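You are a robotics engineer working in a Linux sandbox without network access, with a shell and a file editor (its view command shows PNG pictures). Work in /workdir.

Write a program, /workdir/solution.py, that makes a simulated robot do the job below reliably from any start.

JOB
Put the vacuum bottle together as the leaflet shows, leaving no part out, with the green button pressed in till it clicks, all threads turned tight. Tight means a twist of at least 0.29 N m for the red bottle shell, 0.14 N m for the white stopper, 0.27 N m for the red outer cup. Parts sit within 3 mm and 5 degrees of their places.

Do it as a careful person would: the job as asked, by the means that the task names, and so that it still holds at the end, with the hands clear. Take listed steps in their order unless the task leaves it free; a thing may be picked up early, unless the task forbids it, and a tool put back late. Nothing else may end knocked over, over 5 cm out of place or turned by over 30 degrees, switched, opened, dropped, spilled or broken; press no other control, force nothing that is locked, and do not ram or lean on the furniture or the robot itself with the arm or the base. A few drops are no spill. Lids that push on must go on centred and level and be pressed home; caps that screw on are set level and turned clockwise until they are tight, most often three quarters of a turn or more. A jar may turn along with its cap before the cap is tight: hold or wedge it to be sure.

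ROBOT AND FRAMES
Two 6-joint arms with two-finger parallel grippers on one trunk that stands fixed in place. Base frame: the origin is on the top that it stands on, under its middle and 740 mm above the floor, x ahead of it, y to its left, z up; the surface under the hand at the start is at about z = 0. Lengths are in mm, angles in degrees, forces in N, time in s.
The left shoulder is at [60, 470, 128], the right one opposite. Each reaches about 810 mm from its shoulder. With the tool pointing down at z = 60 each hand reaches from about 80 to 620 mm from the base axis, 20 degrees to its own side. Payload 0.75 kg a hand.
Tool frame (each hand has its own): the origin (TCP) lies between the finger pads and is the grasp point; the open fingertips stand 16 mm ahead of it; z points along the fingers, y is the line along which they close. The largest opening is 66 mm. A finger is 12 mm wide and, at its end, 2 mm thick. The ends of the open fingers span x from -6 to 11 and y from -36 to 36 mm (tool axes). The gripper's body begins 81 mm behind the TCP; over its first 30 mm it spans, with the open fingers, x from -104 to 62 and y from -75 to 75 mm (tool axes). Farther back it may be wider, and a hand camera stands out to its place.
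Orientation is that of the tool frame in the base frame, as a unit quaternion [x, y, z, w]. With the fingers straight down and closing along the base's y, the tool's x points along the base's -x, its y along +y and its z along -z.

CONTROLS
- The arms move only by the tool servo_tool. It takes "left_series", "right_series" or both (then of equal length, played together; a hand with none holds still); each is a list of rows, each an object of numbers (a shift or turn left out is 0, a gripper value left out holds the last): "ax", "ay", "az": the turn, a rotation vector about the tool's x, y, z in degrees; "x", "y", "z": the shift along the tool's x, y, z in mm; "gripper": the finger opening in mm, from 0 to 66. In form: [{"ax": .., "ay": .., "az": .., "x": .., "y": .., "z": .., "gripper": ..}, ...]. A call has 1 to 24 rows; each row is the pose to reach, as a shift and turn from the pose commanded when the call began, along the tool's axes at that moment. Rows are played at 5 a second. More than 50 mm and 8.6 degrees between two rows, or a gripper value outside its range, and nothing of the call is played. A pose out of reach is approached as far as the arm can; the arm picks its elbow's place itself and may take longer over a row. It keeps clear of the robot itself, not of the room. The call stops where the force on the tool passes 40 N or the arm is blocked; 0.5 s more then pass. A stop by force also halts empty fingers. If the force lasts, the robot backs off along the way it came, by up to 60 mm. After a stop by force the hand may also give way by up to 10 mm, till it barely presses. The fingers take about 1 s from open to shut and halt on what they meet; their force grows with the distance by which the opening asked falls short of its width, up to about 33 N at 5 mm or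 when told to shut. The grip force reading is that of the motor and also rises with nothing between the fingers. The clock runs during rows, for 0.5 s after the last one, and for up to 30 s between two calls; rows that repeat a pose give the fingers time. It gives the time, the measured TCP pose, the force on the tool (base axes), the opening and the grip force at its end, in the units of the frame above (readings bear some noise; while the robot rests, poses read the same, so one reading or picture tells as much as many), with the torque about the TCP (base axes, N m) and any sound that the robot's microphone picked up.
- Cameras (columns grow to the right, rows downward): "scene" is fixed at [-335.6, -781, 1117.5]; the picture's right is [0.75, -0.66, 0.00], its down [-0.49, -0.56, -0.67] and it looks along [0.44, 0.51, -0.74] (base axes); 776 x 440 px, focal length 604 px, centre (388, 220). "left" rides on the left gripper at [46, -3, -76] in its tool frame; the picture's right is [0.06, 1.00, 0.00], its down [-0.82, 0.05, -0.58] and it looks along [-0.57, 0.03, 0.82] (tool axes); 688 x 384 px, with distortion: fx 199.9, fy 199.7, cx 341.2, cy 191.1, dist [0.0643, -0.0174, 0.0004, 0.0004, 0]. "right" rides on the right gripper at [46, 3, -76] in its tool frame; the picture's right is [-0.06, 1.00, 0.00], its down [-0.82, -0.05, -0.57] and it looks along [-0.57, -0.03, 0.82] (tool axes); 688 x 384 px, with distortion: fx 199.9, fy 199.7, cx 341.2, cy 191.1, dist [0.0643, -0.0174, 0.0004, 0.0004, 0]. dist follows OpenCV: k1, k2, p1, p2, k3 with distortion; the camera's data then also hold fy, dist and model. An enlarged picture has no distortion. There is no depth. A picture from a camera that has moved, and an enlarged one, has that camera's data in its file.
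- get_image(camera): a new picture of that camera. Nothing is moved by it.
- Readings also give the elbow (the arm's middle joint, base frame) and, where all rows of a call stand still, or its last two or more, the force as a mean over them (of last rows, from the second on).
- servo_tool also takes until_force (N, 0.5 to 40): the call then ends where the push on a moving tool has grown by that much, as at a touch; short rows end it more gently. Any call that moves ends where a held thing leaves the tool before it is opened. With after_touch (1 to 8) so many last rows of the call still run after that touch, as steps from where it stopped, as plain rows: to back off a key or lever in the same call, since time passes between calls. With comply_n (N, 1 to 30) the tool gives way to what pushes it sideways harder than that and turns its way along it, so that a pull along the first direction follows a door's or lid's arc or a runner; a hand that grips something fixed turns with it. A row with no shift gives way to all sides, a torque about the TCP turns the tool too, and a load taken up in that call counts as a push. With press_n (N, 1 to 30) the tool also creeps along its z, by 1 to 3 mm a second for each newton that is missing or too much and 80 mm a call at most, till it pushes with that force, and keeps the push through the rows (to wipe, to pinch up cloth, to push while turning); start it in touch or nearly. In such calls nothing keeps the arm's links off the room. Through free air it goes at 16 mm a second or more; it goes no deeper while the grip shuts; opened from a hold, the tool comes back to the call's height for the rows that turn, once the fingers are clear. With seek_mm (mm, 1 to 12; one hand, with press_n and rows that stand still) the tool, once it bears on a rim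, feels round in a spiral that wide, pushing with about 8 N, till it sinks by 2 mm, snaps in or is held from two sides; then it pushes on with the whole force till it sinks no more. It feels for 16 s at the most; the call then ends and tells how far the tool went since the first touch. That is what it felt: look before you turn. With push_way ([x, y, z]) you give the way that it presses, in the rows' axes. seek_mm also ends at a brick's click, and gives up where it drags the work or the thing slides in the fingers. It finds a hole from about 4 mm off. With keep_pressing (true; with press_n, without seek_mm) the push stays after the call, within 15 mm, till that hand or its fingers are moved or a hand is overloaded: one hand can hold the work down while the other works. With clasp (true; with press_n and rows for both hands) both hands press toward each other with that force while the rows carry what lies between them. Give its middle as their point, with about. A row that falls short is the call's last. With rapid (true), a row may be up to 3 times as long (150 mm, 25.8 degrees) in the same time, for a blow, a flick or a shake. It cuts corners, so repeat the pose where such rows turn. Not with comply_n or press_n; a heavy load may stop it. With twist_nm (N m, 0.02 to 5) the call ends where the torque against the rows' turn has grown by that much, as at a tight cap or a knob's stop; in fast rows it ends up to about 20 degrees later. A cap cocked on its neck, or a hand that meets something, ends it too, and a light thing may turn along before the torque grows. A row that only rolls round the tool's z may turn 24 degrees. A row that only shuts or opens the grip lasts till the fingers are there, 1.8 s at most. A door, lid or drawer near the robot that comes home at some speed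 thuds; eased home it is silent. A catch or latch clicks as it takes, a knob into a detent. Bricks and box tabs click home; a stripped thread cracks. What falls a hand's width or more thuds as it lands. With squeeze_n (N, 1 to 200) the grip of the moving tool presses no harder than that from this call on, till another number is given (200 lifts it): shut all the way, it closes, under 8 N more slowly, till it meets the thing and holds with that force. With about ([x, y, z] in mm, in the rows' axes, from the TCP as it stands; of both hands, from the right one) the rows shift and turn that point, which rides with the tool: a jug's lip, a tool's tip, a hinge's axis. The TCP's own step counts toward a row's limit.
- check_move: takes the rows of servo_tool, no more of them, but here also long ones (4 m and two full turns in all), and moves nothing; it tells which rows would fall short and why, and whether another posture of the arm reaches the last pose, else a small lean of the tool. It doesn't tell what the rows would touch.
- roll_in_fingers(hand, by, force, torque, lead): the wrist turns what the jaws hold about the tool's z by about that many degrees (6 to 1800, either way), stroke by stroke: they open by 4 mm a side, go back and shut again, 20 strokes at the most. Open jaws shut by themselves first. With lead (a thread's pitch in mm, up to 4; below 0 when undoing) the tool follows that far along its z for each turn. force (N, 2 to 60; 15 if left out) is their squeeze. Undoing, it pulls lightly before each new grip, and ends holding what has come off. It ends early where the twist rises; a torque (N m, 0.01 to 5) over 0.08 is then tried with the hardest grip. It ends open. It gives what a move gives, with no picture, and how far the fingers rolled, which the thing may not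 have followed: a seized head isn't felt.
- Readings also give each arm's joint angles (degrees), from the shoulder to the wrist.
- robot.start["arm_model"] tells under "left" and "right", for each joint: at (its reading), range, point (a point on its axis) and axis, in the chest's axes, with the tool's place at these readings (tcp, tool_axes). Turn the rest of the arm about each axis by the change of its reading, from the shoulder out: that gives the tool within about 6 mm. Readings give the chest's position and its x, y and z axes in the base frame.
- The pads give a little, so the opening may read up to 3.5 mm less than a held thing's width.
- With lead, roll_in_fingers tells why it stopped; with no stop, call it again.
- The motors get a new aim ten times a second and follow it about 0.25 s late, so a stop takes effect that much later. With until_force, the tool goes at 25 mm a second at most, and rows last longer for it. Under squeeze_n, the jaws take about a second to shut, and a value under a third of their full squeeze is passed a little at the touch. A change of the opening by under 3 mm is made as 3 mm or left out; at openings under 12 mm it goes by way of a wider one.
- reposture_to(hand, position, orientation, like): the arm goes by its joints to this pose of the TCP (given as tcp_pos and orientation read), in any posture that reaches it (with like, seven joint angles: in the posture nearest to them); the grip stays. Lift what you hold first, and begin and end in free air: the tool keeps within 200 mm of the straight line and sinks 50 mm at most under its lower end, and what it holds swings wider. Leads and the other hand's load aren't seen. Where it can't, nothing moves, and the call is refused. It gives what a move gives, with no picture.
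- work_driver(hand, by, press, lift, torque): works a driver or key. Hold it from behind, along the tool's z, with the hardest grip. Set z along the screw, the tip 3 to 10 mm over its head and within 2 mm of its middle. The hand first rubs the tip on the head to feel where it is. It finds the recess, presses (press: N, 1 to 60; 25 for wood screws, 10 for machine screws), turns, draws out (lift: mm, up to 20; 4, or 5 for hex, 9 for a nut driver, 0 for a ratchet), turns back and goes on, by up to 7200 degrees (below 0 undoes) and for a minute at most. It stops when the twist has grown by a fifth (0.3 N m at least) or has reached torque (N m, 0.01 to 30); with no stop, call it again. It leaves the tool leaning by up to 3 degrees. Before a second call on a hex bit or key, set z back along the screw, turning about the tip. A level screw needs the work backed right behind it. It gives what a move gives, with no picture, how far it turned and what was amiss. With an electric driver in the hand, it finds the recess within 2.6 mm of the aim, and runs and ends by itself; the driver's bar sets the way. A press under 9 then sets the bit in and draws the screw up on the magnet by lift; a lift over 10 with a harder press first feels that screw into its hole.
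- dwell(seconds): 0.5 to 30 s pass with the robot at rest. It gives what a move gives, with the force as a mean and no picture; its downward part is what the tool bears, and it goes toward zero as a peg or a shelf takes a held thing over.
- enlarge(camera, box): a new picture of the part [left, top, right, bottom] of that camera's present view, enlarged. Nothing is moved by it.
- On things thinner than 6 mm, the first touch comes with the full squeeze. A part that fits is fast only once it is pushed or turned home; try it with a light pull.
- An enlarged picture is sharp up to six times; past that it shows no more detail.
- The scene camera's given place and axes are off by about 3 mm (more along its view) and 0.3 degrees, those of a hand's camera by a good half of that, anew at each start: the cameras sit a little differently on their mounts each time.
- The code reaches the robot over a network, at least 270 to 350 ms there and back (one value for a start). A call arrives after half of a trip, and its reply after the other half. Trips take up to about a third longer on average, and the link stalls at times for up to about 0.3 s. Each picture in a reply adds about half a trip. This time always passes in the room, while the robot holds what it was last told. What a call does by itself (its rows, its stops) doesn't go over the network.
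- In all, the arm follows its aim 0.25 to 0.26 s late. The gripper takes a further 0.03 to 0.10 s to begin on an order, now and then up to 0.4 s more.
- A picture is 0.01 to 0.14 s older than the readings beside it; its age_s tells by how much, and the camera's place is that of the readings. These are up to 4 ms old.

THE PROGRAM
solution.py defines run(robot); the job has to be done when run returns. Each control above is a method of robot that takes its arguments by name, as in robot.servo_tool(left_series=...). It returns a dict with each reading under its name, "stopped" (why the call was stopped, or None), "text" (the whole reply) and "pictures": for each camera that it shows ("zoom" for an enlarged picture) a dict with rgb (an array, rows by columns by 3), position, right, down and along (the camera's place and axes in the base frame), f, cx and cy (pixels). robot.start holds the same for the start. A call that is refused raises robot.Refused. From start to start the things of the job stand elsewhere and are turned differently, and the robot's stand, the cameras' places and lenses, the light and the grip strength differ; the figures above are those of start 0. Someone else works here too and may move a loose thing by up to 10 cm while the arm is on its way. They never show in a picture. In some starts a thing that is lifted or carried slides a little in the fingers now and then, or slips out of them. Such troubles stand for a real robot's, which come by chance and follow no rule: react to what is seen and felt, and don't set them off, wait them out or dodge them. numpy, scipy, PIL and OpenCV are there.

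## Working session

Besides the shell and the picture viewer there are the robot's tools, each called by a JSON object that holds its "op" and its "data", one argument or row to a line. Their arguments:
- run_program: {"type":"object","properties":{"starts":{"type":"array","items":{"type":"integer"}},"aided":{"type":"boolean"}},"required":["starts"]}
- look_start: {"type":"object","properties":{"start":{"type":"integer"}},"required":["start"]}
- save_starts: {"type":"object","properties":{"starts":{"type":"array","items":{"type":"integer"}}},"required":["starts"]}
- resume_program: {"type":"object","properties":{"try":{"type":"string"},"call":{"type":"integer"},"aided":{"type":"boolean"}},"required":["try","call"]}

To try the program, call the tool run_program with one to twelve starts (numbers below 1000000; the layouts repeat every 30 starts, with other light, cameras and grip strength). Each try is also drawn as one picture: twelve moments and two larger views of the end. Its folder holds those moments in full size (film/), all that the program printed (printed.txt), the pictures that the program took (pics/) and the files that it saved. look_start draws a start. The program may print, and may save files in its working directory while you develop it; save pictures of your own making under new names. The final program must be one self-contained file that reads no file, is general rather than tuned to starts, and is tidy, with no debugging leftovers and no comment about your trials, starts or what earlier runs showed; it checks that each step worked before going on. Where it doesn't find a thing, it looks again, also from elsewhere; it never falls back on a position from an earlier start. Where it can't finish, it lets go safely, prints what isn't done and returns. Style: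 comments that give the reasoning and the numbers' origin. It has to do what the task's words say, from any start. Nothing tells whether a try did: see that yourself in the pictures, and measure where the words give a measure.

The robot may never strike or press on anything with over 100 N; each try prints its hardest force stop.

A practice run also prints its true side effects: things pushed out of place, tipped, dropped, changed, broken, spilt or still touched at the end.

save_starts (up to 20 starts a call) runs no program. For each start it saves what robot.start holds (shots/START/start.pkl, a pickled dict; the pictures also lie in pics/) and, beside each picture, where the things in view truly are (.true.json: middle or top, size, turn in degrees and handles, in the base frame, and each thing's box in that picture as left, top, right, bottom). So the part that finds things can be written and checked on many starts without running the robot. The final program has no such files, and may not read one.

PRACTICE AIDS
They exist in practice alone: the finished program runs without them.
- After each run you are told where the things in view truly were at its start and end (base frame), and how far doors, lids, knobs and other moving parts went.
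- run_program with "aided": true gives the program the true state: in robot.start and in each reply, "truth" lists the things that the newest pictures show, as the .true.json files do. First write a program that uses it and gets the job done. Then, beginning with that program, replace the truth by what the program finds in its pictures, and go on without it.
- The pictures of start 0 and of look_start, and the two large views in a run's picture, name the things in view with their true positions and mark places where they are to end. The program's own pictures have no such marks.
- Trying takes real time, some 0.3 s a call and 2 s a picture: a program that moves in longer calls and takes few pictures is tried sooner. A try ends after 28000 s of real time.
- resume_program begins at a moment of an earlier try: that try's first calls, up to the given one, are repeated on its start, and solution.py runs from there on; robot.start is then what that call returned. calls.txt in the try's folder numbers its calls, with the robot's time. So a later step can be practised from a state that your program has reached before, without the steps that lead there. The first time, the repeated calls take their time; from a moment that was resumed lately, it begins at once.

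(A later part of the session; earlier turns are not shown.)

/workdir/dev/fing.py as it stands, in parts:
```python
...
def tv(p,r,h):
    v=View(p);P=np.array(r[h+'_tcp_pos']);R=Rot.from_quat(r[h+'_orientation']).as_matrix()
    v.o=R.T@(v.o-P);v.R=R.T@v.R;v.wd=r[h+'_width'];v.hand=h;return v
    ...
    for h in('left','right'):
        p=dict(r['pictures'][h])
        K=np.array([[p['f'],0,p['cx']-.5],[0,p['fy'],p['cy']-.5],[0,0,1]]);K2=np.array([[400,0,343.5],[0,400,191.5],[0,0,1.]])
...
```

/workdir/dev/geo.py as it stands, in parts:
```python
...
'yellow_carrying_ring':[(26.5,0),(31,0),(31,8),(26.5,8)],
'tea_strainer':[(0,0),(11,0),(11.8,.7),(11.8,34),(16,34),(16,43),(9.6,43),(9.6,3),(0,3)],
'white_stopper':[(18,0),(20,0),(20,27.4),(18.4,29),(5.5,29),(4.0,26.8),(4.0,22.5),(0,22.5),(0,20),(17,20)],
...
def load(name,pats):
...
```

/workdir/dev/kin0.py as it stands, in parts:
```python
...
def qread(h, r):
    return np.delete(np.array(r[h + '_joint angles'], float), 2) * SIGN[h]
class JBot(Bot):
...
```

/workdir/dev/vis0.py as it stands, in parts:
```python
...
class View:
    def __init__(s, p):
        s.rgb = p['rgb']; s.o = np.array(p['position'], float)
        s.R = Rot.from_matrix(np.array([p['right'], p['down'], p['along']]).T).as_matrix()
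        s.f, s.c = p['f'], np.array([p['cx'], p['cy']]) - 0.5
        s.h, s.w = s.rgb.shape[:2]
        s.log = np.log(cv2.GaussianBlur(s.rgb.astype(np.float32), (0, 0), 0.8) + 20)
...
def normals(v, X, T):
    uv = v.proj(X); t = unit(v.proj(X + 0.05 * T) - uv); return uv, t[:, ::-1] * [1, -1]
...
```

```bash
mkdir -p /workdir/src && cd /workdir/src && cat > 10_frames.py <<'E'
"""Puts the vacuum bottle together in the order of its leaflet.

The arms are soft and their readings are a few degrees off, so nothing is done by readings alone.
The outlines of known shapes are fitted to the pictures, and one Kalman filter turns these fits
into the places of the parts, the cameras and the hands. Lengths are in mm, angles in radians.
"""
import itertools

import cv2
import numpy as np
from scipy.spatial import ConvexHull

DEG = np.pi / 180
EX, EY, EZ = np.eye(3)


class Setback(Exception):
    """A move did not have its effect; the step is taken up again after a new look."""


# ---------------------------------------------------------------------------------------------
# Frames: a pose is a 4 x 4 matrix, a twist is (shift, rotation vector).

def length(v):
    return np.linalg.norm(v, axis=-1)


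def unit(v):
    return v / np.maximum(length(v), 1e-12)[..., None]


def cross_matrix(v):
    return np.array([[0, -v[2], v[1]], [v[2], 0, -v[0]], [-v[1], v[0], 0]])


def angle_between(a, b):
    return np.arccos(np.clip(unit(a) @ unit(b), -1, 1))


def shift(offset):
    pose = np.eye(4)
    pose[:3, 3] = offset
    return pose


def turn(vector, about=None):
    pose = np.eye(4)
    pose[:3, :3] = cv2.Rodrigues(np.array(vector, float))[0]
    if about is not None:
        pose[:3, 3] = about - pose[:3, :3] @ about
    return pose


def swing(a, b, about=None):
    """The shortest turn that takes direction a to direction b."""
    axis = np.cross(a, b)
    return turn((unit(axis) if length(axis) > 1e-9 else EY) * angle_between(a, b), about)


def inverse(pose):
    result = np.eye(4)
    result[:3, :3] = pose[:3, :3].T
    result[:3, 3] = -pose[:3, 3] @ pose[:3, :3]
    return result


def carry(pose, points):
    return points @ pose[:3, :3].T + pose[:3, 3]


def twisted(pose, twist, point):
    """The pose after a twist about one of its own points; the twist is in the outer axes."""
    return shift(twist[:3]) @ turn(twist[3:], carry(pose, point)) @ pose


def twist_between(a, b, point=np.zeros(3)):
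    """The twist that takes pose a to pose b: the inverse of twisted()."""
    m = b[:3, :3] @ a[:3, :3].T
    sine = np.array([m[2, 1] - m[1, 2], m[0, 2] - m[2, 0], m[1, 0] - m[0, 1]]) / 2
    angle = np.arctan2(length(sine), (np.trace(m) - 1) / 2)
    return np.r_[carry(b, point) - carry(a, point), unit(sine) * angle]


def transfer(rotation, point):
    """Matrix that gives a twist about another point and in other axes."""
    matrix = np.kron(np.eye(2), rotation.T)
    matrix[:3, 3:] = -rotation.T @ cross_matrix(point)
    return matrix


def spread(shifts, turns):
    """Covariance of a pose from standard deviations in mm and degrees."""
    return np.diag(np.r_[np.broadcast_to(shifts, 3), np.broadcast_to(turns, 3) * DEG] ** 2)
E
cat > 20_shapes.py <<'E'
# ---------------------------------------------------------------------------------------------
# Shapes. Each solid tells where rays meet it, how far points are from it and where its edges lie.

class Turned:
    """A solid of revolution about z, from its counter-clockwise (radius, height) outline."""

    MARGIN = 70  # distances are tabulated this far around the solid

    def __init__(self, outline, offset=(0, 0, 0)):
        self.outline = np.array(outline, float)
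        self.offset = np.array(offset, float)
        self.sides = np.roll(self.outline, -1, 0) - self.outline
        self.normals = unit(self.sides[:, ::-1] * [1, -1])
        self.real = 2 * self.outline[:, 0] + self.sides[:, 0] > 0  # the axis is no surface
        self.table = None

    def pierce(self, eye, rays):
        """How far each ray goes until it meets the solid: every side is a piece of a cone."""
        eye = eye - self.offset
        start, side = self.outline[self.real], self.sides[self.real]
        rise = np.where(abs(side[:, 1]) < 1e-3, 1e-3, side[:, 1])
        slope = side[:, 0] / rise
        radius, growth = start[:, 0] + slope * (eye[2] - start[:, 1]), slope * rays[:, 2:]
        a = 1 - rays[:, 2:] ** 2 - growth ** 2
        b = (rays[:, :2] @ eye[:2])[:, None] - radius * growth
        square = b * b - a * (eye[:2] @ eye[:2] - radius ** 2)
        way = (np.multiply.outer([1, -1], np.sqrt(np.maximum(square, 0))) - b) / (a + 1e-12)
        share = (eye[2] + way * rays[:, 2:] - start[:, 1]) / rise
        return np.where((square > 0) & (share >= 0) & (share <= 1) & (way > 0), way, np.inf).min((0, 2))

    def distance(self, points):
        if self.table is None:
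            r, z = (self.outline.max(0) + [self.MARGIN, 2 * self.MARGIN]).astype(int)
            grid = np.stack(np.meshgrid(np.arange(2 * r), np.arange(2 * z), indexing='ij'), -1) / 2
            gap = grid[:, :, None] - [0, self.MARGIN] - self.outline[self.real]
            sides = self.sides[self.real]
            share = np.clip((gap * sides).sum(-1) / (sides ** 2).sum(-1), 0, 1)
            self.table = length(gap - share[..., None] * sides).min(-1)
            inside = np.zeros(self.table.shape, np.uint8)
            cv2.fillPoly(inside, [np.int32(np.round(2 * (self.outline[:, ::-1] + [self.MARGIN, 0])))], 1)
            self.table[inside > 0] *= -1
        points = points - self.offset
        cells = np.int32(2 * np.c_[length(points[:, :2]), points[:, 2] + self.MARGIN] + 0.5)
        return self.table[tuple(np.clip(cells, 0, np.array(self.table.shape) - 1).T)]

    def ring(self, radius, height, step):
        angles = np.linspace(0, 2 * np.pi, max(12, int(2 * np.pi * radius / step)), endpoint=False) + height
        outward = np.c_[np.cos(angles), np.sin(angles), 0 * angles]
        return self.offset + radius * outward + height * EZ, outward[:, [1, 0, 2]] * [-1, 1, 0]

    def edges(self, eye, step):
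        """Points and directions on the creases, and on the lines where the sight grazes a side."""
        eye = eye - self.offset
        found = []
        for i, (corner, side, normal) in enumerate(zip(self.outline, self.sides, self.normals)):
            if corner[0] > 0 and normal @ self.normals[i - 1] < np.cos(20 * DEG):
                found.append(self.ring(*corner, step))
            count = int(length(side) / step + 0.5)
            cosine = (normal @ corner - normal[1] * eye[2]) / (normal[0] * length(eye[:2]) + 1e-9)
            if count and normal[0] > 0.05 and abs(cosine) < 1:
                for angle in np.arctan2(eye[1], eye[0]) + np.arccos(cosine) * np.array([1, -1]):
                    plane = np.array([[np.cos(angle), np.sin(angle), 0], EZ])
                    line = corner + np.outer((np.arange(count) + 0.5) / count, side)
                    found.append((self.offset + line @ plane, np.tile(unit(side) @ plane, (count, 1))))
        return found

    def skin(self, step):
        rings = [self.ring(*(corner + share * side), step)[0]
                 for corner, side in zip(self.outline[self.real], self.sides[self.real])
                 for share in np.linspace(0, 1, int(length(side) / step) + 1, endpoint=False)]
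        return np.concatenate(rings)


class Block:
    """The convex hull of some corners; lines are the pairs of corners that show as edges."""

    def __init__(self, corners, lines=()):
        self.corners = np.array(corners, float)
        self.hull = ConvexHull(self.corners)
        self.planes = np.unique(self.hull.equations.round(5), axis=0)
        self.lines = lines

    def pierce(self, eye, rays):
        height, closing = self.planes @ np.r_[eye, 1], rays @ self.planes[:, :3].T + 1e-12
        way = -height / closing
        enter = np.where(closing < 0, way, -np.inf).max(1)
        leave = np.where(closing > 0, way, np.inf).min(1)
        return np.where((enter < leave) & (enter > 0), enter, np.inf)

    def distance(self, points):
        return (points @ self.planes[:, :3].T + self.planes[:, 3]).max(1)

    def line(self, pair, step):
        a, b = self.corners[list(pair)]
        count = int(length(b - a) / step) + 1
        return a + np.outer((np.arange(count) + 0.5) / count, b - a), np.tile(unit(b - a), (count, 1))

    def edges(self, eye, step):
        return [self.line(pair, step) for pair in self.lines]

    def skin(self, step):
        pairs = {tuple(sorted(pair)) for face in self.hull.simplices for pair in itertools.combinations(face, 2)}
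        return np.concatenate([self.corners] + [self.line(pair, step)[0] for pair in sorted(pairs)])


def box(xs, ys, zs, lines=()):
    return Block(list(itertools.product(xs, ys, zs)), lines)


def rod(radius, height, offset=(0, 0, 0)):
    return Turned([(0, 0), (radius, 0), (radius, height), (0, height)], offset)


def tube(inner, outer, height, offset=(0, 0, 0)):
    return Turned([(inner, 0), (outer, 0), (outer, height), (inner, height)], offset)


class Shape:
    """Solids that move as one."""

    def __init__(self, *solids, step=12):
        self.solids = solids
        self.skin = np.concatenate([solid.skin(step) for solid in solids])
        self.middle = (self.skin.min(0) + self.skin.max(0)) / 2
        self.reach = length(self.skin - self.middle).max() + 1

    def pierce(self, eye, rays):
        way = np.full(len(rays), np.inf)
        near = length(np.cross(rays, self.middle - eye)) < self.reach
        if near.any():
            way[near] = np.min([solid.pierce(eye, rays[near]) for solid in self.solids], 0)
        return way

    def distance(self, points):
        gap = length(points - self.middle) - self.reach
        near = gap < Turned.MARGIN
        if near.any():
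            gap[near] = np.min([solid.distance(points[near]) for solid in self.solids], 0)
        return gap

    def edges(self, eye, step):
        found = [edge for solid in self.solids for edge in solid.edges(eye, step)]
        return np.concatenate([edge[0] for edge in found]), np.concatenate([edge[1] for edge in found])


class Part(Shape):
    """A part of the bottle. Its frame lies in the middle of its underside, z along its axis."""

    def __init__(self, colour, seat, outline, *more):
        super().__init__(Turned(outline), *more, step=8)
        self.colour = colour
        self.seat = seat  # height of its underside over that of the foot, once in place
        self.radius, self.height = np.max(outline, 0)
        self.centre = EZ * self.height / 2


# The outlines were measured in enlarged pictures of the parts; the order is the leaflet's.
PARTS = {
    'foot': Part('dark', 0, [(0, 0), (48, 0), (48, 8), (39.5, 8), (39.5, 16.8), (37.4, 20), (31.9, 20),
                             (29.9, 16.9), (29.9, 8), (0, 8)]),
    'cushion': Part('orange', 8, [(0, 0), (27, 0), (29, 1.9), (29, 24), (23.6, 24), (20.6, 19.4),
                                  (20.6, 10), (0, 10)]),
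    'liner': Part('mirror', 18, [(0, 0), (18, 0), (20, 2), (20, 16), (35, 28), (35, 94), (21, 115), (21, 121),
                                 (16, 121), (16, 143), (14.5, 145), (12.7, 145), (12.7, 100), (0, 100)]),
    'gasket': Part('white', 139, [(18, 0), (21, 0), (21, 11), (18, 11), (16.9, 9.4), (16.9, 1.4)]),
    'shell': Part('red', 8, [(41, 0), (43, 0), (43, 116), (28.5, 135), (28.5, 138), (25.2, 138), (25.2, 159),
                             (24.2, 160), (16.6, 160), (16.6, 171), (15.8, 172), (13.6, 172), (13.6, 157),
                             (22, 157), (22, 138), (40, 115), (40, 2)]),
    'bumper': Part('dark', 8, [(44.9, 0), (48, 0), (48, 30), (44.9, 30), (44, 27.7), (44, 0.9)]),
    'ring': Part('yellow', 146, [(26.5, 0), (31, 0), (31, 8), (26.5, 8)], tube(11, 16, 8, (45, 0, 0))),
    'strainer': Part('metal', 146, [(0, 0), (11, 0), (11.8, 0.7), (11.8, 34), (16, 34), (16, 43), (9.6, 43),
                                    (9.6, 3), (0, 3)]),
    'stopper': Part('white', 168, [(17.5, 0), (20, 0), (20, 27.3), (18.4, 29), (5.5, 29), (4.3, 26.8),
                                   (4.3, 23), (0, 23), (0, 21), (17.5, 21)]),
    'button': Part('green', 192, [(0, 0), (2.9, 0), (3.9, 0.8), (3.9, 5), (9, 5), (9, 12.7), (7.5, 14.5),
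                                  (0, 14.5)]),
    'inner cup': Part('cream', 168, [(21.5, 0), (24, 0), (24, 41.8), (22, 44), (0, 44), (0, 41), (21.5, 41)]),
    'outer cup': Part('red', 154, [(26.5, 0), (29.5, 0), (29.5, 62.7), (27.6, 65), (0, 65), (0, 62), (26.5, 62)]),
}

# The work board, with its frame on the table under its middle, and the wooden nests on it.
BOARD_TOP = 8
BOARD_HALF = np.array([185, 450])
BOX_EDGES = [(a, a + bit) for a in range(8) for bit in (1, 2, 4) if not a & bit]
BOARD = Shape(box((-185, 185), (-450, 450), (0, BOARD_TOP), BOX_EDGES),
              tube(21, 27, 12, (-45, -170, BOARD_TOP)),
              tube(13, 18, 12, (95, -110, BOARD_TOP)),
              tube(5, 9, 4, (-65, -385, BOARD_TOP)))

# What stands round the board, in its frame: the leaflet's stand (with 80 mm of play to either
# side), the cloth and the wall.
LEAFLET = Shape(Block([(x, y, z) for y in (-290, 290) for x, z in ((194, 0), (285, 268), (300, 268), (395, 0))]))
CLOTH = Shape(box((-175, 45), (-640, -475), (0, 75)))
WALL = Shape(box((-900, 900), (680, 900), (0, 1200)), step=500)
# The camera mast rises from the base's origin and leans back.
MAST = Shape(rod(50, 60), Block([(x + lean, y, z) for x in (-30, 30) for y in (-30, 30)
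                                 for lean, z in ((0, 0), (-100, 900))]), step=100)
E
cat > 30_arm.py <<'E'
# ---------------------------------------------------------------------------------------------
# The arms. Joints: yaw, shoulder, elbow, roll, pitch, spin. The lengths are those of arm_model.

SIDES = ('left', 'right')
SHOULDER = {'left': np.array([60., 470, 128]), 'right': np.array([60., -470, 128])}
READING_SIGN = {'left': np.array([-1, 1, 1, -1, 1, -1]), 'right': np.ones(6)}
JOINT_AXES = np.array([EZ, EY, EY, EZ, EY, EZ])
LINKS = np.array([[0, 0, 0], [59.55, 0, 300], [0, 0, 300], [0, 0, 0], [0, 0, 0], [0, 0, 199.8]])
# The joints' ranges less a reserve; the pitch also keeps off 0, where roll and spin fall together.
LOWEST = np.array([-150, -100, 19, -165, 14, -168]) * DEG
HIGHEST = np.array([150, 67, 170, 165, 121, 168]) * DEG
FULL_OPENING = 66


def other(side):
    return SIDES[side == 'left']


def chain(side, joints):
    """The frames of the six links, each at its joint, and of the tool."""
    pose, frames = shift(SHOULDER[side]), []
    for axis, angle, link in zip(JOINT_AXES, joints, LINKS):
        frames.append(pose @ turn(axis * angle))
        pose = frames[-1] @ shift(link)
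    return frames + [pose]


def tool_pose(side, joints):
    return chain(side, joints)[-1]


def joint_twists(side, joints, point=np.zeros(3)):
    """The tool's twist about a point of the room for each joint."""
    frames = np.array(chain(side, joints)[:6])
    axes = np.einsum('nij,nj->ni', frames[:, :3, :3], JOINT_AXES)
    return np.c_[np.cross(axes, point - frames[:, :3, 3]), axes].T


def joints_for(side, pose):
    """Joint angles with the elbow up; out of reach they are those of the stretched arm."""
    wrist = carry(pose, -LINKS[5]) - SHOULDER[side]
    upper, fore, kink = length(LINKS[1]), length(LINKS[2]), np.arctan2(LINKS[1, 0], LINKS[1, 2])
    bend = np.arccos(np.clip((wrist @ wrist - upper ** 2 - fore ** 2) / (2 * upper * fore), -1, 1))
    yaw, elbow = np.arctan2(wrist[1], wrist[0]), bend + kink
    shoulder = (np.arctan2(length(wrist[:2]), wrist[2]) - kink
                - np.arctan2(fore * np.sin(bend), upper + fore * np.cos(bend)))
    m = turn(-EY * (shoulder + elbow)) @ turn(-EZ * yaw) @ pose
    return np.array([yaw, shoulder, elbow, np.arctan2(m[1, 2], m[0, 2]), np.arccos(np.clip(m[2, 2], -1, 1)),
                     np.arctan2(m[2, 1], -m[2, 0])])


def leeway(joints):
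    """The least angle by which any joint stays inside its range."""
    return min((joints - LOWEST).min(), (HIGHEST - joints).min())


# A finger, with y = 0 at the inside of its tip: a wedge whose inner face flares by 6 degrees. The
# first five corners span the three edges that the hand's camera sees against the background.
FINGER_CORNERS = np.array([(17.83, 22.75, -30), (8.58, 2.62, 16), (8.13, 0, 16), (-0.95, 0, 16), (-19.45, 5.21, -35),
                           (-0.95, 2.6, 16), (20, 5.2, -35), (-19, 22.7, -30)])
FINGER_ROOT = np.array(list(itertools.product((-28, 28), (6.5, 26), (-43, -56)))
                       + list(itertools.product((-19, 19), (6, 25), (-33, -75))))
FINGERS = {sign: Shape(Block(FINGER_CORNERS * [1, sign, 1], [(0, 1), (2, 3), (3, 4)]),
                       Block(FINGER_ROOT * [1, sign, 1]), step=9) for sign in (1, -1)}
FINGERTIP = np.array([3.6, 0, 16])
# Rail, camera, bracket and motors, in the tool's frame.
PALM = Shape(box((-21, 21), (-77, 77), (-100, -73)), box((20, 62), (-12, 12), (-95, -78)),
             box((-106, -25), (-23, 23), (-137, -90)), box((-38, 38), (-38, 38), (-200, -100)), step=16)
PEDESTAL = Shape(rod(75, 170, (0, 0, -128)), rod(120, 25, (0, 0, -128)), step=100)
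UPPER_ARM = Shape(rod(45, 300), rod(62, 90, (35, 0, 250)), step=40)
FOREARM = Shape(rod(28, 300), rod(42, 140, (0, 0, 190)), rod(50, 90), step=30)


def hand_pieces(pose, opening):
    return [(PALM, pose)] + [(FINGERS[sign], pose @ shift(EY * sign * opening / 2)) for sign in (1, -1)]


def arm_pieces(side, joints, opening):
    frames = chain(side, joints)
    return [(UPPER_ARM, frames[1]), (FOREARM, frames[2])] + hand_pieces(frames[6], opening)


def skin_of(pieces):
    return np.concatenate([carry(pose, shape.skin) for shape, pose in pieces])


def clearance(points, pieces):
    """The least distance from any of the points to any of the pieces."""
    low, high = points.min(0), points.max(0)
    gap = float(Turned.MARGIN)
    for shape, pose in pieces:
        middle = carry(pose, shape.middle)
        if length(middle - np.clip(middle, low, high)) - shape.reach < gap:
            gap = min(gap, shape.distance(carry(inverse(pose), points)).min())
    return gap
E
cat > 40_view.py <<'E'
# ---------------------------------------------------------------------------------------------
# Pictures, and the fit of a shape's edges to them. All of it is in the camera's frame.

class View:
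    DIRECTIONS = 8

    def __init__(self, camera, picture):
        self.camera = camera
        self.rgb = picture['rgb']
        self.focal = picture['f']
        self.centre = np.array([picture['cx'], picture['cy']]) - 0.5
        self.size = np.array(self.rgb.shape[1::-1])
        # In logarithms an edge is as strong in shade as in light; the 20 damps the grain of dark parts.
        self.log = np.log(cv2.GaussianBlur(self.rgb.astype(np.float32), (0, 0), 0.8) + 20)
        self.edge_maps = None

    def project(self, points):
        return self.centre + self.focal * points[..., :2] / np.maximum(points[..., 2:], 1e-3)

    def rays(self, pixels):
        return unit(np.c_[(pixels - self.centre) / self.focal, np.ones(len(pixels))])

    def contains(self, pixels, border=3):
        return ((pixels > border) & (pixels < self.size - 1 - border)).all(-1)

    def cells(self, pixels):
        """Row and column of the nearest pixels."""
        return tuple(np.clip(pixels[..., i] + 0.5, 0, self.size[i] - 1).astype(np.intp) for i in (1, 0))

    def edge_likeness(self, pixels, normals, tolerance):
        """Near 1 where an edge runs close by in the right direction, near 0 in clutter or blank."""
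        if self.edge_maps is None:
            smooth = cv2.GaussianBlur(self.log, (0, 0), 0.9)
            dx, dy = (cv2.Sobel(smooth, cv2.CV_32F, *order) * 250 for order in ((1, 0), (0, 1)))
            grain = np.median(np.hypot(dx, dy).max(2))
            level = max(50, 3.5 * grain)
            found = cv2.Canny(dx.astype(np.int16), dy.astype(np.int16), 0.6 * level, level, L2gradient=True) > 0
            doubled = np.arctan2(2 * (dx * dy).sum(2), (dx * dx - dy * dy).sum(2))
            self.edge_maps = np.array([
                cv2.distanceTransform(np.uint8(~(found & (np.cos(doubled - angle) > np.cos(36 * DEG)))), cv2.DIST_L2, 3)
                for angle in np.arange(self.DIRECTIONS) * 2 * np.pi / self.DIRECTIONS])
        way = np.round(np.arctan2(normals[:, 1], normals[:, 0]) * self.DIRECTIONS / np.pi).astype(int)
        rows, columns = self.cells(pixels)
        along, across = (np.exp(-0.5 * (self.edge_maps[(way + k) % self.DIRECTIONS, rows, columns] / tolerance) ** 2)
                         for k in (0, self.DIRECTIONS // 2))
        return (along - 0.4 * across) * self.contains(pixels)

    def crossings(self, pixels, normals, span):
        """Offsets and weights of the five strongest edges that cross each normal within the span."""
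        steps = np.arange(-span - 2, span + 3)[:, None]
        colours = 0
        for sideways in (-1.5, 0, 1.5):
            at = np.float32((pixels + sideways * normals[:, ::-1] * [1, -1])[:, None] + steps * normals[:, None])
            colours += cv2.remap(self.log, at[..., 0], at[..., 1], cv2.INTER_LINEAR, borderMode=cv2.BORDER_REPLICATE)
        slope = length(colours[:, 2:] - colours[:, :-2]) / 6
        before, here, after = slope[:, :-2], slope[:, 1:-1], slope[:, 2:]
        peaks = np.where((here > before) & (here >= after), here, 0)
        best = np.argsort(-peaks, 1)[:, :5]
        before, after, peaks = (np.take_along_axis(a, best, 1) for a in (before, after, peaks))
        offsets = best - span + np.clip(0.5 * (before - after) / np.minimum(before - 2 * peaks + after, -1e-9), -.5, .5)
        return offsets, peaks ** 2 / (peaks ** 2 + 0.04 ** 2)  # a step of 4 % a pixel counts half


def unhidden(points, pieces, slack=1.0):
    """Which points the camera sees past the pieces."""
    ways = length(points)
    seen = np.ones(len(points), bool)
    for shape, pose in pieces:
        seen &= shape.pierce(inverse(pose)[:3, 3], points / ways[:, None] @ pose[:3, :3]) > ways - slack
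    return seen


class Edges:
    """The edges that a view would show of some pieces, at about every fourth pixel."""

    def __init__(self, view, pieces, screens):
        found = []
        for shape, pose in pieces:
            step = 4 * length(carry(pose, shape.middle)) / view.focal
            points, directions = shape.edges(inverse(pose)[:3, 3], np.clip(step, shape.reach / 40, shape.reach / 6))
            found.append(np.c_[carry(pose, points), directions @ pose[:3, :3].T])
        found = np.concatenate(found)
        found = found[unhidden(found[:, :3], pieces, 0.6)]
        whole = len(found)
        found = found[(found[:, 2] > 10) & view.contains(view.project(found[:, :3]))]
        found = found[unhidden(found[:, :3], screens)]
        self.share = len(found) / max(whole, 1)
        self.view, self.pieces, self.points = view, pieces, found[:, :3]
        self.pixels = view.project(self.points)
        self.normals = unit(view.project(self.points + 0.05 * found[:, 3:]) - self.pixels)[:, ::-1] * [1, -1]

    def __len__(self):
        return len(self.points)

    def flow(self, pivot):
        """How each point's pixel moves with a twist about the pivot."""
        depth = self.points[:, 2:, None]
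        along = np.dstack([np.tile(np.eye(2), (len(self), 1, 1)), -self.points[:, :2, None] / depth])
        along *= self.view.focal / depth
        return np.dstack([along, np.cross((self.points - pivot)[:, None], along)])

    def on_outline(self):
        """Which points border on the background, where an edge can be counted on."""
        free = [unhidden(1e4 * self.view.rays(self.pixels + side * self.normals), self.pieces) for side in (1.5, -1.5)]
        return free[0] != free[1]


class Match:
    """The pose near a guess at which a body's edges lie best on those of a view.

    pieces(pose) gives the body's pieces; doubt is the guess's covariance about the body's pivot.
    """

    FEWEST = 14

    def __init__(self, view, pieces, pivot, guess, doubt, screens):
        self.pose, self.quality, self.share = guess, 0, 0
        edges = Edges(view, pieces(guess), screens)
        if len(edges) < self.FEWEST:
            return
        self.share = edges.share
        twist = self.search(edges, carry(guess, pivot), doubt)
        for span, widths in ((7, (2.5, 2, 1.5)), (5, (1.5, 1.2, 1)), (3, (1, 0.8, 0.8))):
            self.pose = twisted(guess, twist, pivot)
            edges = Edges(view, pieces(self.pose), screens)
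            if len(edges) < self.FEWEST:
                return
            offsets, strengths = view.crossings(edges.pixels, edges.normals, span)
            rows = np.einsum('ni,nij->nj', edges.normals, edges.flow(carry(self.pose, pivot)))
            step = np.zeros(6)
            for width in widths:  # each point is drawn to its edges by their nearness, ever more choosily
                pulls = strengths * np.exp(-0.5 * ((offsets - (rows @ step)[:, None]) / width) ** 2)
                total = pulls.sum(1)
                weights = total / (total + 0.3) / width ** 2
                information = rows.T * weights @ rows
                gradient = rows.T @ (weights * (pulls * offsets).sum(1) / (total + 1e-12))
                step = np.linalg.solve(np.eye(6) + doubt @ information, doubt @ gradient - twist)
            twist = twist + step
        self.pose = twisted(self.pose, step, pivot)
        self.edges, self.share, self.support = edges, edges.share, pulls.max(1)
        outline = edges.on_outline()
        self.quality = (self.support @ (0.15 + outline)) / (0.15 + outline).sum()
        # Neighbouring points err alike, so all of them count as 12 that are good to half a pixel
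        # and to the 0.2 mm of the outlines.
        error = np.hypot(0.5, 0.2 * view.focal / np.median(length(edges.points)))
        trust = min(12, len(edges) / 4) / len(edges) * (width / error) ** 2
        self.information, self.gradient = trust * information, trust * (gradient - information @ step)

    @staticmethod
    def search(edges, pivot, doubt):
        """Tries random twists within the doubt, in ever narrower rounds about the best."""
        values, vectors = np.linalg.eigh(doubt)
        root = vectors * np.sqrt(np.maximum(values, 0))
        some = slice(None, None, len(edges) // 120 + 1)
        flow = edges.flow(pivot)[some] @ root
        squares, ways = np.linalg.eigh(np.einsum('nij,nik->jk', flow, flow) / len(flow))
        root, flow, sways = root @ ways, flow @ ways, np.sqrt(np.maximum(squares, 1e-9))
        best, scope = np.zeros(6), sways.max()
        random = np.random.default_rng(0)
        while scope > 0.9:
            tries = best + random.normal(size=(900, 6)) * np.minimum(1.5 * scope / sways, 1.2) * (sways > scope / 8)
            tries[0] = best
            pixels = edges.pixels[some] + (flow @ tries.T).transpose(2, 0, 1)
            scores = edges.view.edge_likeness(pixels, edges.normals[some], max(1.2, scope / 3)).mean(1)
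            best, scope = tries[np.argmax(scores - 0.004 * (tries ** 2).sum(1))], scope / 2.5
        return root @ best
E
cat > 50_belief.py <<'E'
# ---------------------------------------------------------------------------------------------
# What is believed about the room: one Kalman filter over the joints' errors and the bodies' poses.

class Body:
    def __init__(self, shape, pivot, index):
        self.shape, self.pivot = shape, pivot
        self.cells = slice(index, index + 6)  # its twist about the pivot, in the parent's axes
        self.parent = None  # a side for that hand, another body, or None for the room
        self.pose = None  # in the parent's frame; None while it is lost


class Belief:
    # A joint's true angle is its reading plus a lasting error of some degrees, plus a passing one
    # that changes with posture and load.
    LASTING = np.array([1.0, 1.8, 2.2, 2.5, 2.5, 2.5]) * DEG
    PASSING = np.array([0.2, 0.3, 0.3, 0.35, 0.35, 0.35]) * DEG
    POSTURE_CHANGE = 40 * DEG  # over this much joint travel the passing error is a new one

    def __init__(self, start):
        self.errors = {side: slice(12 * i, 12 * i + 12) for i, side in enumerate(SIDES)}
        self.offsets = np.zeros(24)
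        shapes = {'scene camera': None, 'left camera': None, 'right camera': None, 'board': BOARD, **PARTS}
        self.bodies = {name: Body(shape, getattr(shape, 'centre', np.zeros(3)), 24 + 6 * i)
                       for i, (name, shape) in enumerate(shapes.items())}
        self.covariance = np.zeros((24 + 6 * len(shapes),) * 2)
        self.covariance[:24, :24] = np.diag(np.tile(np.r_[self.LASTING, self.PASSING], 2) ** 2)
        self.joints, self.opening = {}, {}
        self.read(start)
        for camera, picture in start['pictures'].items():
            pose = shift(picture['position'])
            u, _, v = np.linalg.svd(np.array([picture['right'], picture['down'], picture['along']]).T)
            pose[:3, :3] = u @ v
            if camera == 'scene':  # the mounts' tolerances are those that the robot's data give
                self.put('scene camera', pose, spread(4, 0.35))
            else:
                mount = inverse(tool_pose(camera, self.joints[camera])) @ pose
                self.put(camera + ' camera', mount, spread(2, 0.2), camera)

    def read(self, reply):
        for side in SIDES:
            joints = np.delete(reply[side + '_joint angles'], 2) * READING_SIGN[side] * DEG
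            # The angles come in tenths of a degree; the finer reading of the TCP sharpens them.
            tcp = np.array(reply[side + '_tcp_pos'])
            rows = joint_twists(side, joints, tcp)[:3]
            miss = tcp - tool_pose(side, joints)[:3, 3]
            joints += rows.T @ np.linalg.solve(rows @ rows.T + 1e4 * np.eye(3), miss)
            travel = length(joints - self.joints.get(side, joints))
            if travel > 0.25 * DEG:
                self.unsettle(side, np.exp(-(travel + 1.5 * DEG) / self.POSTURE_CHANGE))
            self.joints[side], self.opening[side] = joints, reply[side + '_width']

    def unsettle(self, side, kept):
        """Lets the passing error of an arm fade to the share kept, and a new one take its place."""
        cells = np.arange(6) + self.errors[side].start + 6
        self.offsets[cells] *= kept
        self.covariance[cells] *= kept
        self.covariance[:, cells] *= kept
        self.covariance[cells, cells] += (1 - kept ** 2) * self.PASSING ** 2

    def joint_error(self, side):
        return self.offsets[self.errors[side]].reshape(2, 6).sum(0)

    def true_joints(self, side):
        return self.joints[side] + self.joint_error(side)

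    def knows(self, name):
        return self.bodies[name].pose is not None

    def locate(self, name):
        if name is None:
            return np.eye(4)
        if name in SIDES:
            return tool_pose(name, self.true_joints(name))
        return self.locate(self.bodies[name].parent) @ self.bodies[name].pose

    def relative(self, name, frame):
        return inverse(self.locate(frame)) @ self.locate(name)

    def centre(self, name):
        return carry(self.locate(name), self.bodies[name].pivot)

    def sensitivity(self, name):
        """The twist of a frame about the room's origin for each entry of the state."""
        rows = np.zeros((6, len(self.covariance)))
        if name in SIDES:
            rows[:, self.errors[name]] = np.tile(joint_twists(name, self.true_joints(name)), 2)
        elif name is not None:
            body = self.bodies[name]
            rows = self.sensitivity(body.parent)
            rows[:, body.cells] = np.linalg.inv(transfer(self.locate(body.parent)[:3, :3], self.centre(name)))
        return rows

    def pivot(self, name):
        return FINGERTIP if name in SIDES else self.bodies[name].pivot

    def relative_sensitivity(self, name, frame):
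        """The same for a body's twist about its pivot, against another frame and in that one's axes."""
        to_frame = transfer(self.locate(frame)[:3, :3], carry(self.locate(name), self.pivot(name)))
        return to_frame @ (self.sensitivity(name) - self.sensitivity(frame))

    def doubt(self, name, frame):
        rows = self.relative_sensitivity(name, frame)
        return rows @ self.covariance @ rows.T

    def put(self, name, pose, doubt, parent=None):
        """Sets a body's pose in its parent's frame, regardless of what was believed before."""
        body = self.bodies[name]
        body.pose, body.parent = pose, parent
        self.covariance[body.cells] = self.covariance[:, body.cells] = 0
        self.loosen(name, doubt)

    def loosen(self, name, doubt):
        cells = self.bodies[name].cells
        self.covariance[cells, cells] += doubt

    def attach(self, name, parent):
        """From now on the body moves with another parent."""
        body = self.bodies[name]
        change = np.eye(len(self.covariance))
        change[body.cells] = self.relative_sensitivity(name, parent)
        self.covariance = change @ self.covariance @ change.T
        body.pose, body.parent = self.relative(name, parent), parent

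    def fuse(self, name, frame, pose, information, gradient=np.zeros(6)):
        """Takes in a measured pose of a body in a frame; a few rounds deal with large turns."""
        total = np.zeros(len(self.covariance))
        for _ in range(3):
            rows = self.relative_sensitivity(name, frame)
            miss = twist_between(self.relative(name, frame), pose, self.pivot(name))
            gain = self.covariance @ rows.T @ np.linalg.inv(np.eye(6) + information @ rows @ self.covariance @ rows.T)
            step = gain @ (gradient + information @ (miss + rows @ total)) - total
            total += step
            self.offsets += step[:24]
            for body in self.bodies.values():
                if body.pose is not None:
                    body.pose = twisted(body.pose, step[body.cells], body.pivot)
        self.covariance -= gain @ information @ rows @ self.covariance
        self.covariance = (self.covariance + self.covariance.T) / 2

    def assume(self, name, frame, pose, doubt):
        """Takes in what contact tells about a body's pose in a frame."""
        self.fuse(name, frame, pose, np.linalg.inv(doubt))

    def robot_pieces(self, side):
        return ([(PEDESTAL, shift(SHOULDER[side]))]
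                + arm_pieces(side, self.true_joints(side), self.opening[side]))

    def body_pieces(self, without=()):
        return [(body.shape, self.locate(name)) for name, body in self.bodies.items()
                if body.shape and body.pose is not None and name not in without]

    def screens(self, camera, without=()):
        """All that may hide something from a camera, in its frame."""
        pieces = self.body_pieces(without) + [(MAST, np.eye(4))]
        for side in SIDES:
            arm = self.robot_pieces(side)
            if camera == side + ' camera':  # its own housing is behind it
                arm = arm[:-3] if side in without else arm[:-3] + arm[-2:]
            pieces += arm
        into = inverse(self.locate(camera))
        return [(shape, into @ pose) for shape, pose in pieces]

    def match(self, view, name, extra=0):
        """Fits a body, or the fingers of the camera's own hand, to a view."""
        if name in SIDES:
            def pieces(pose):
                return hand_pieces(pose, self.opening[name])[1:]
        else:
            def pieces(pose):
                return [(self.bodies[name].shape, pose)]
        guess, doubt = self.relative(name, view.camera), self.doubt(name, view.camera) + extra
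        match = Match(view, pieces, self.pivot(name), guess, doubt, self.screens(view.camera, [name]))
        match.surprise = 0
        if match.quality:  # by how many standard deviations the fit differs from the belief
            pull = match.gradient + match.information @ twist_between(guess, match.pose, self.pivot(name))
            step = np.linalg.solve(np.eye(6) + doubt @ match.information, doubt @ pull)
            match.surprise = np.sqrt(abs(step @ np.linalg.solve(doubt + 1e-12 * np.eye(6), step)))
        return match

    def accept(self, view, name, match):
        self.fuse(name, view.camera, match.pose, match.information, match.gradient)
E
```

```text
(no output)
```

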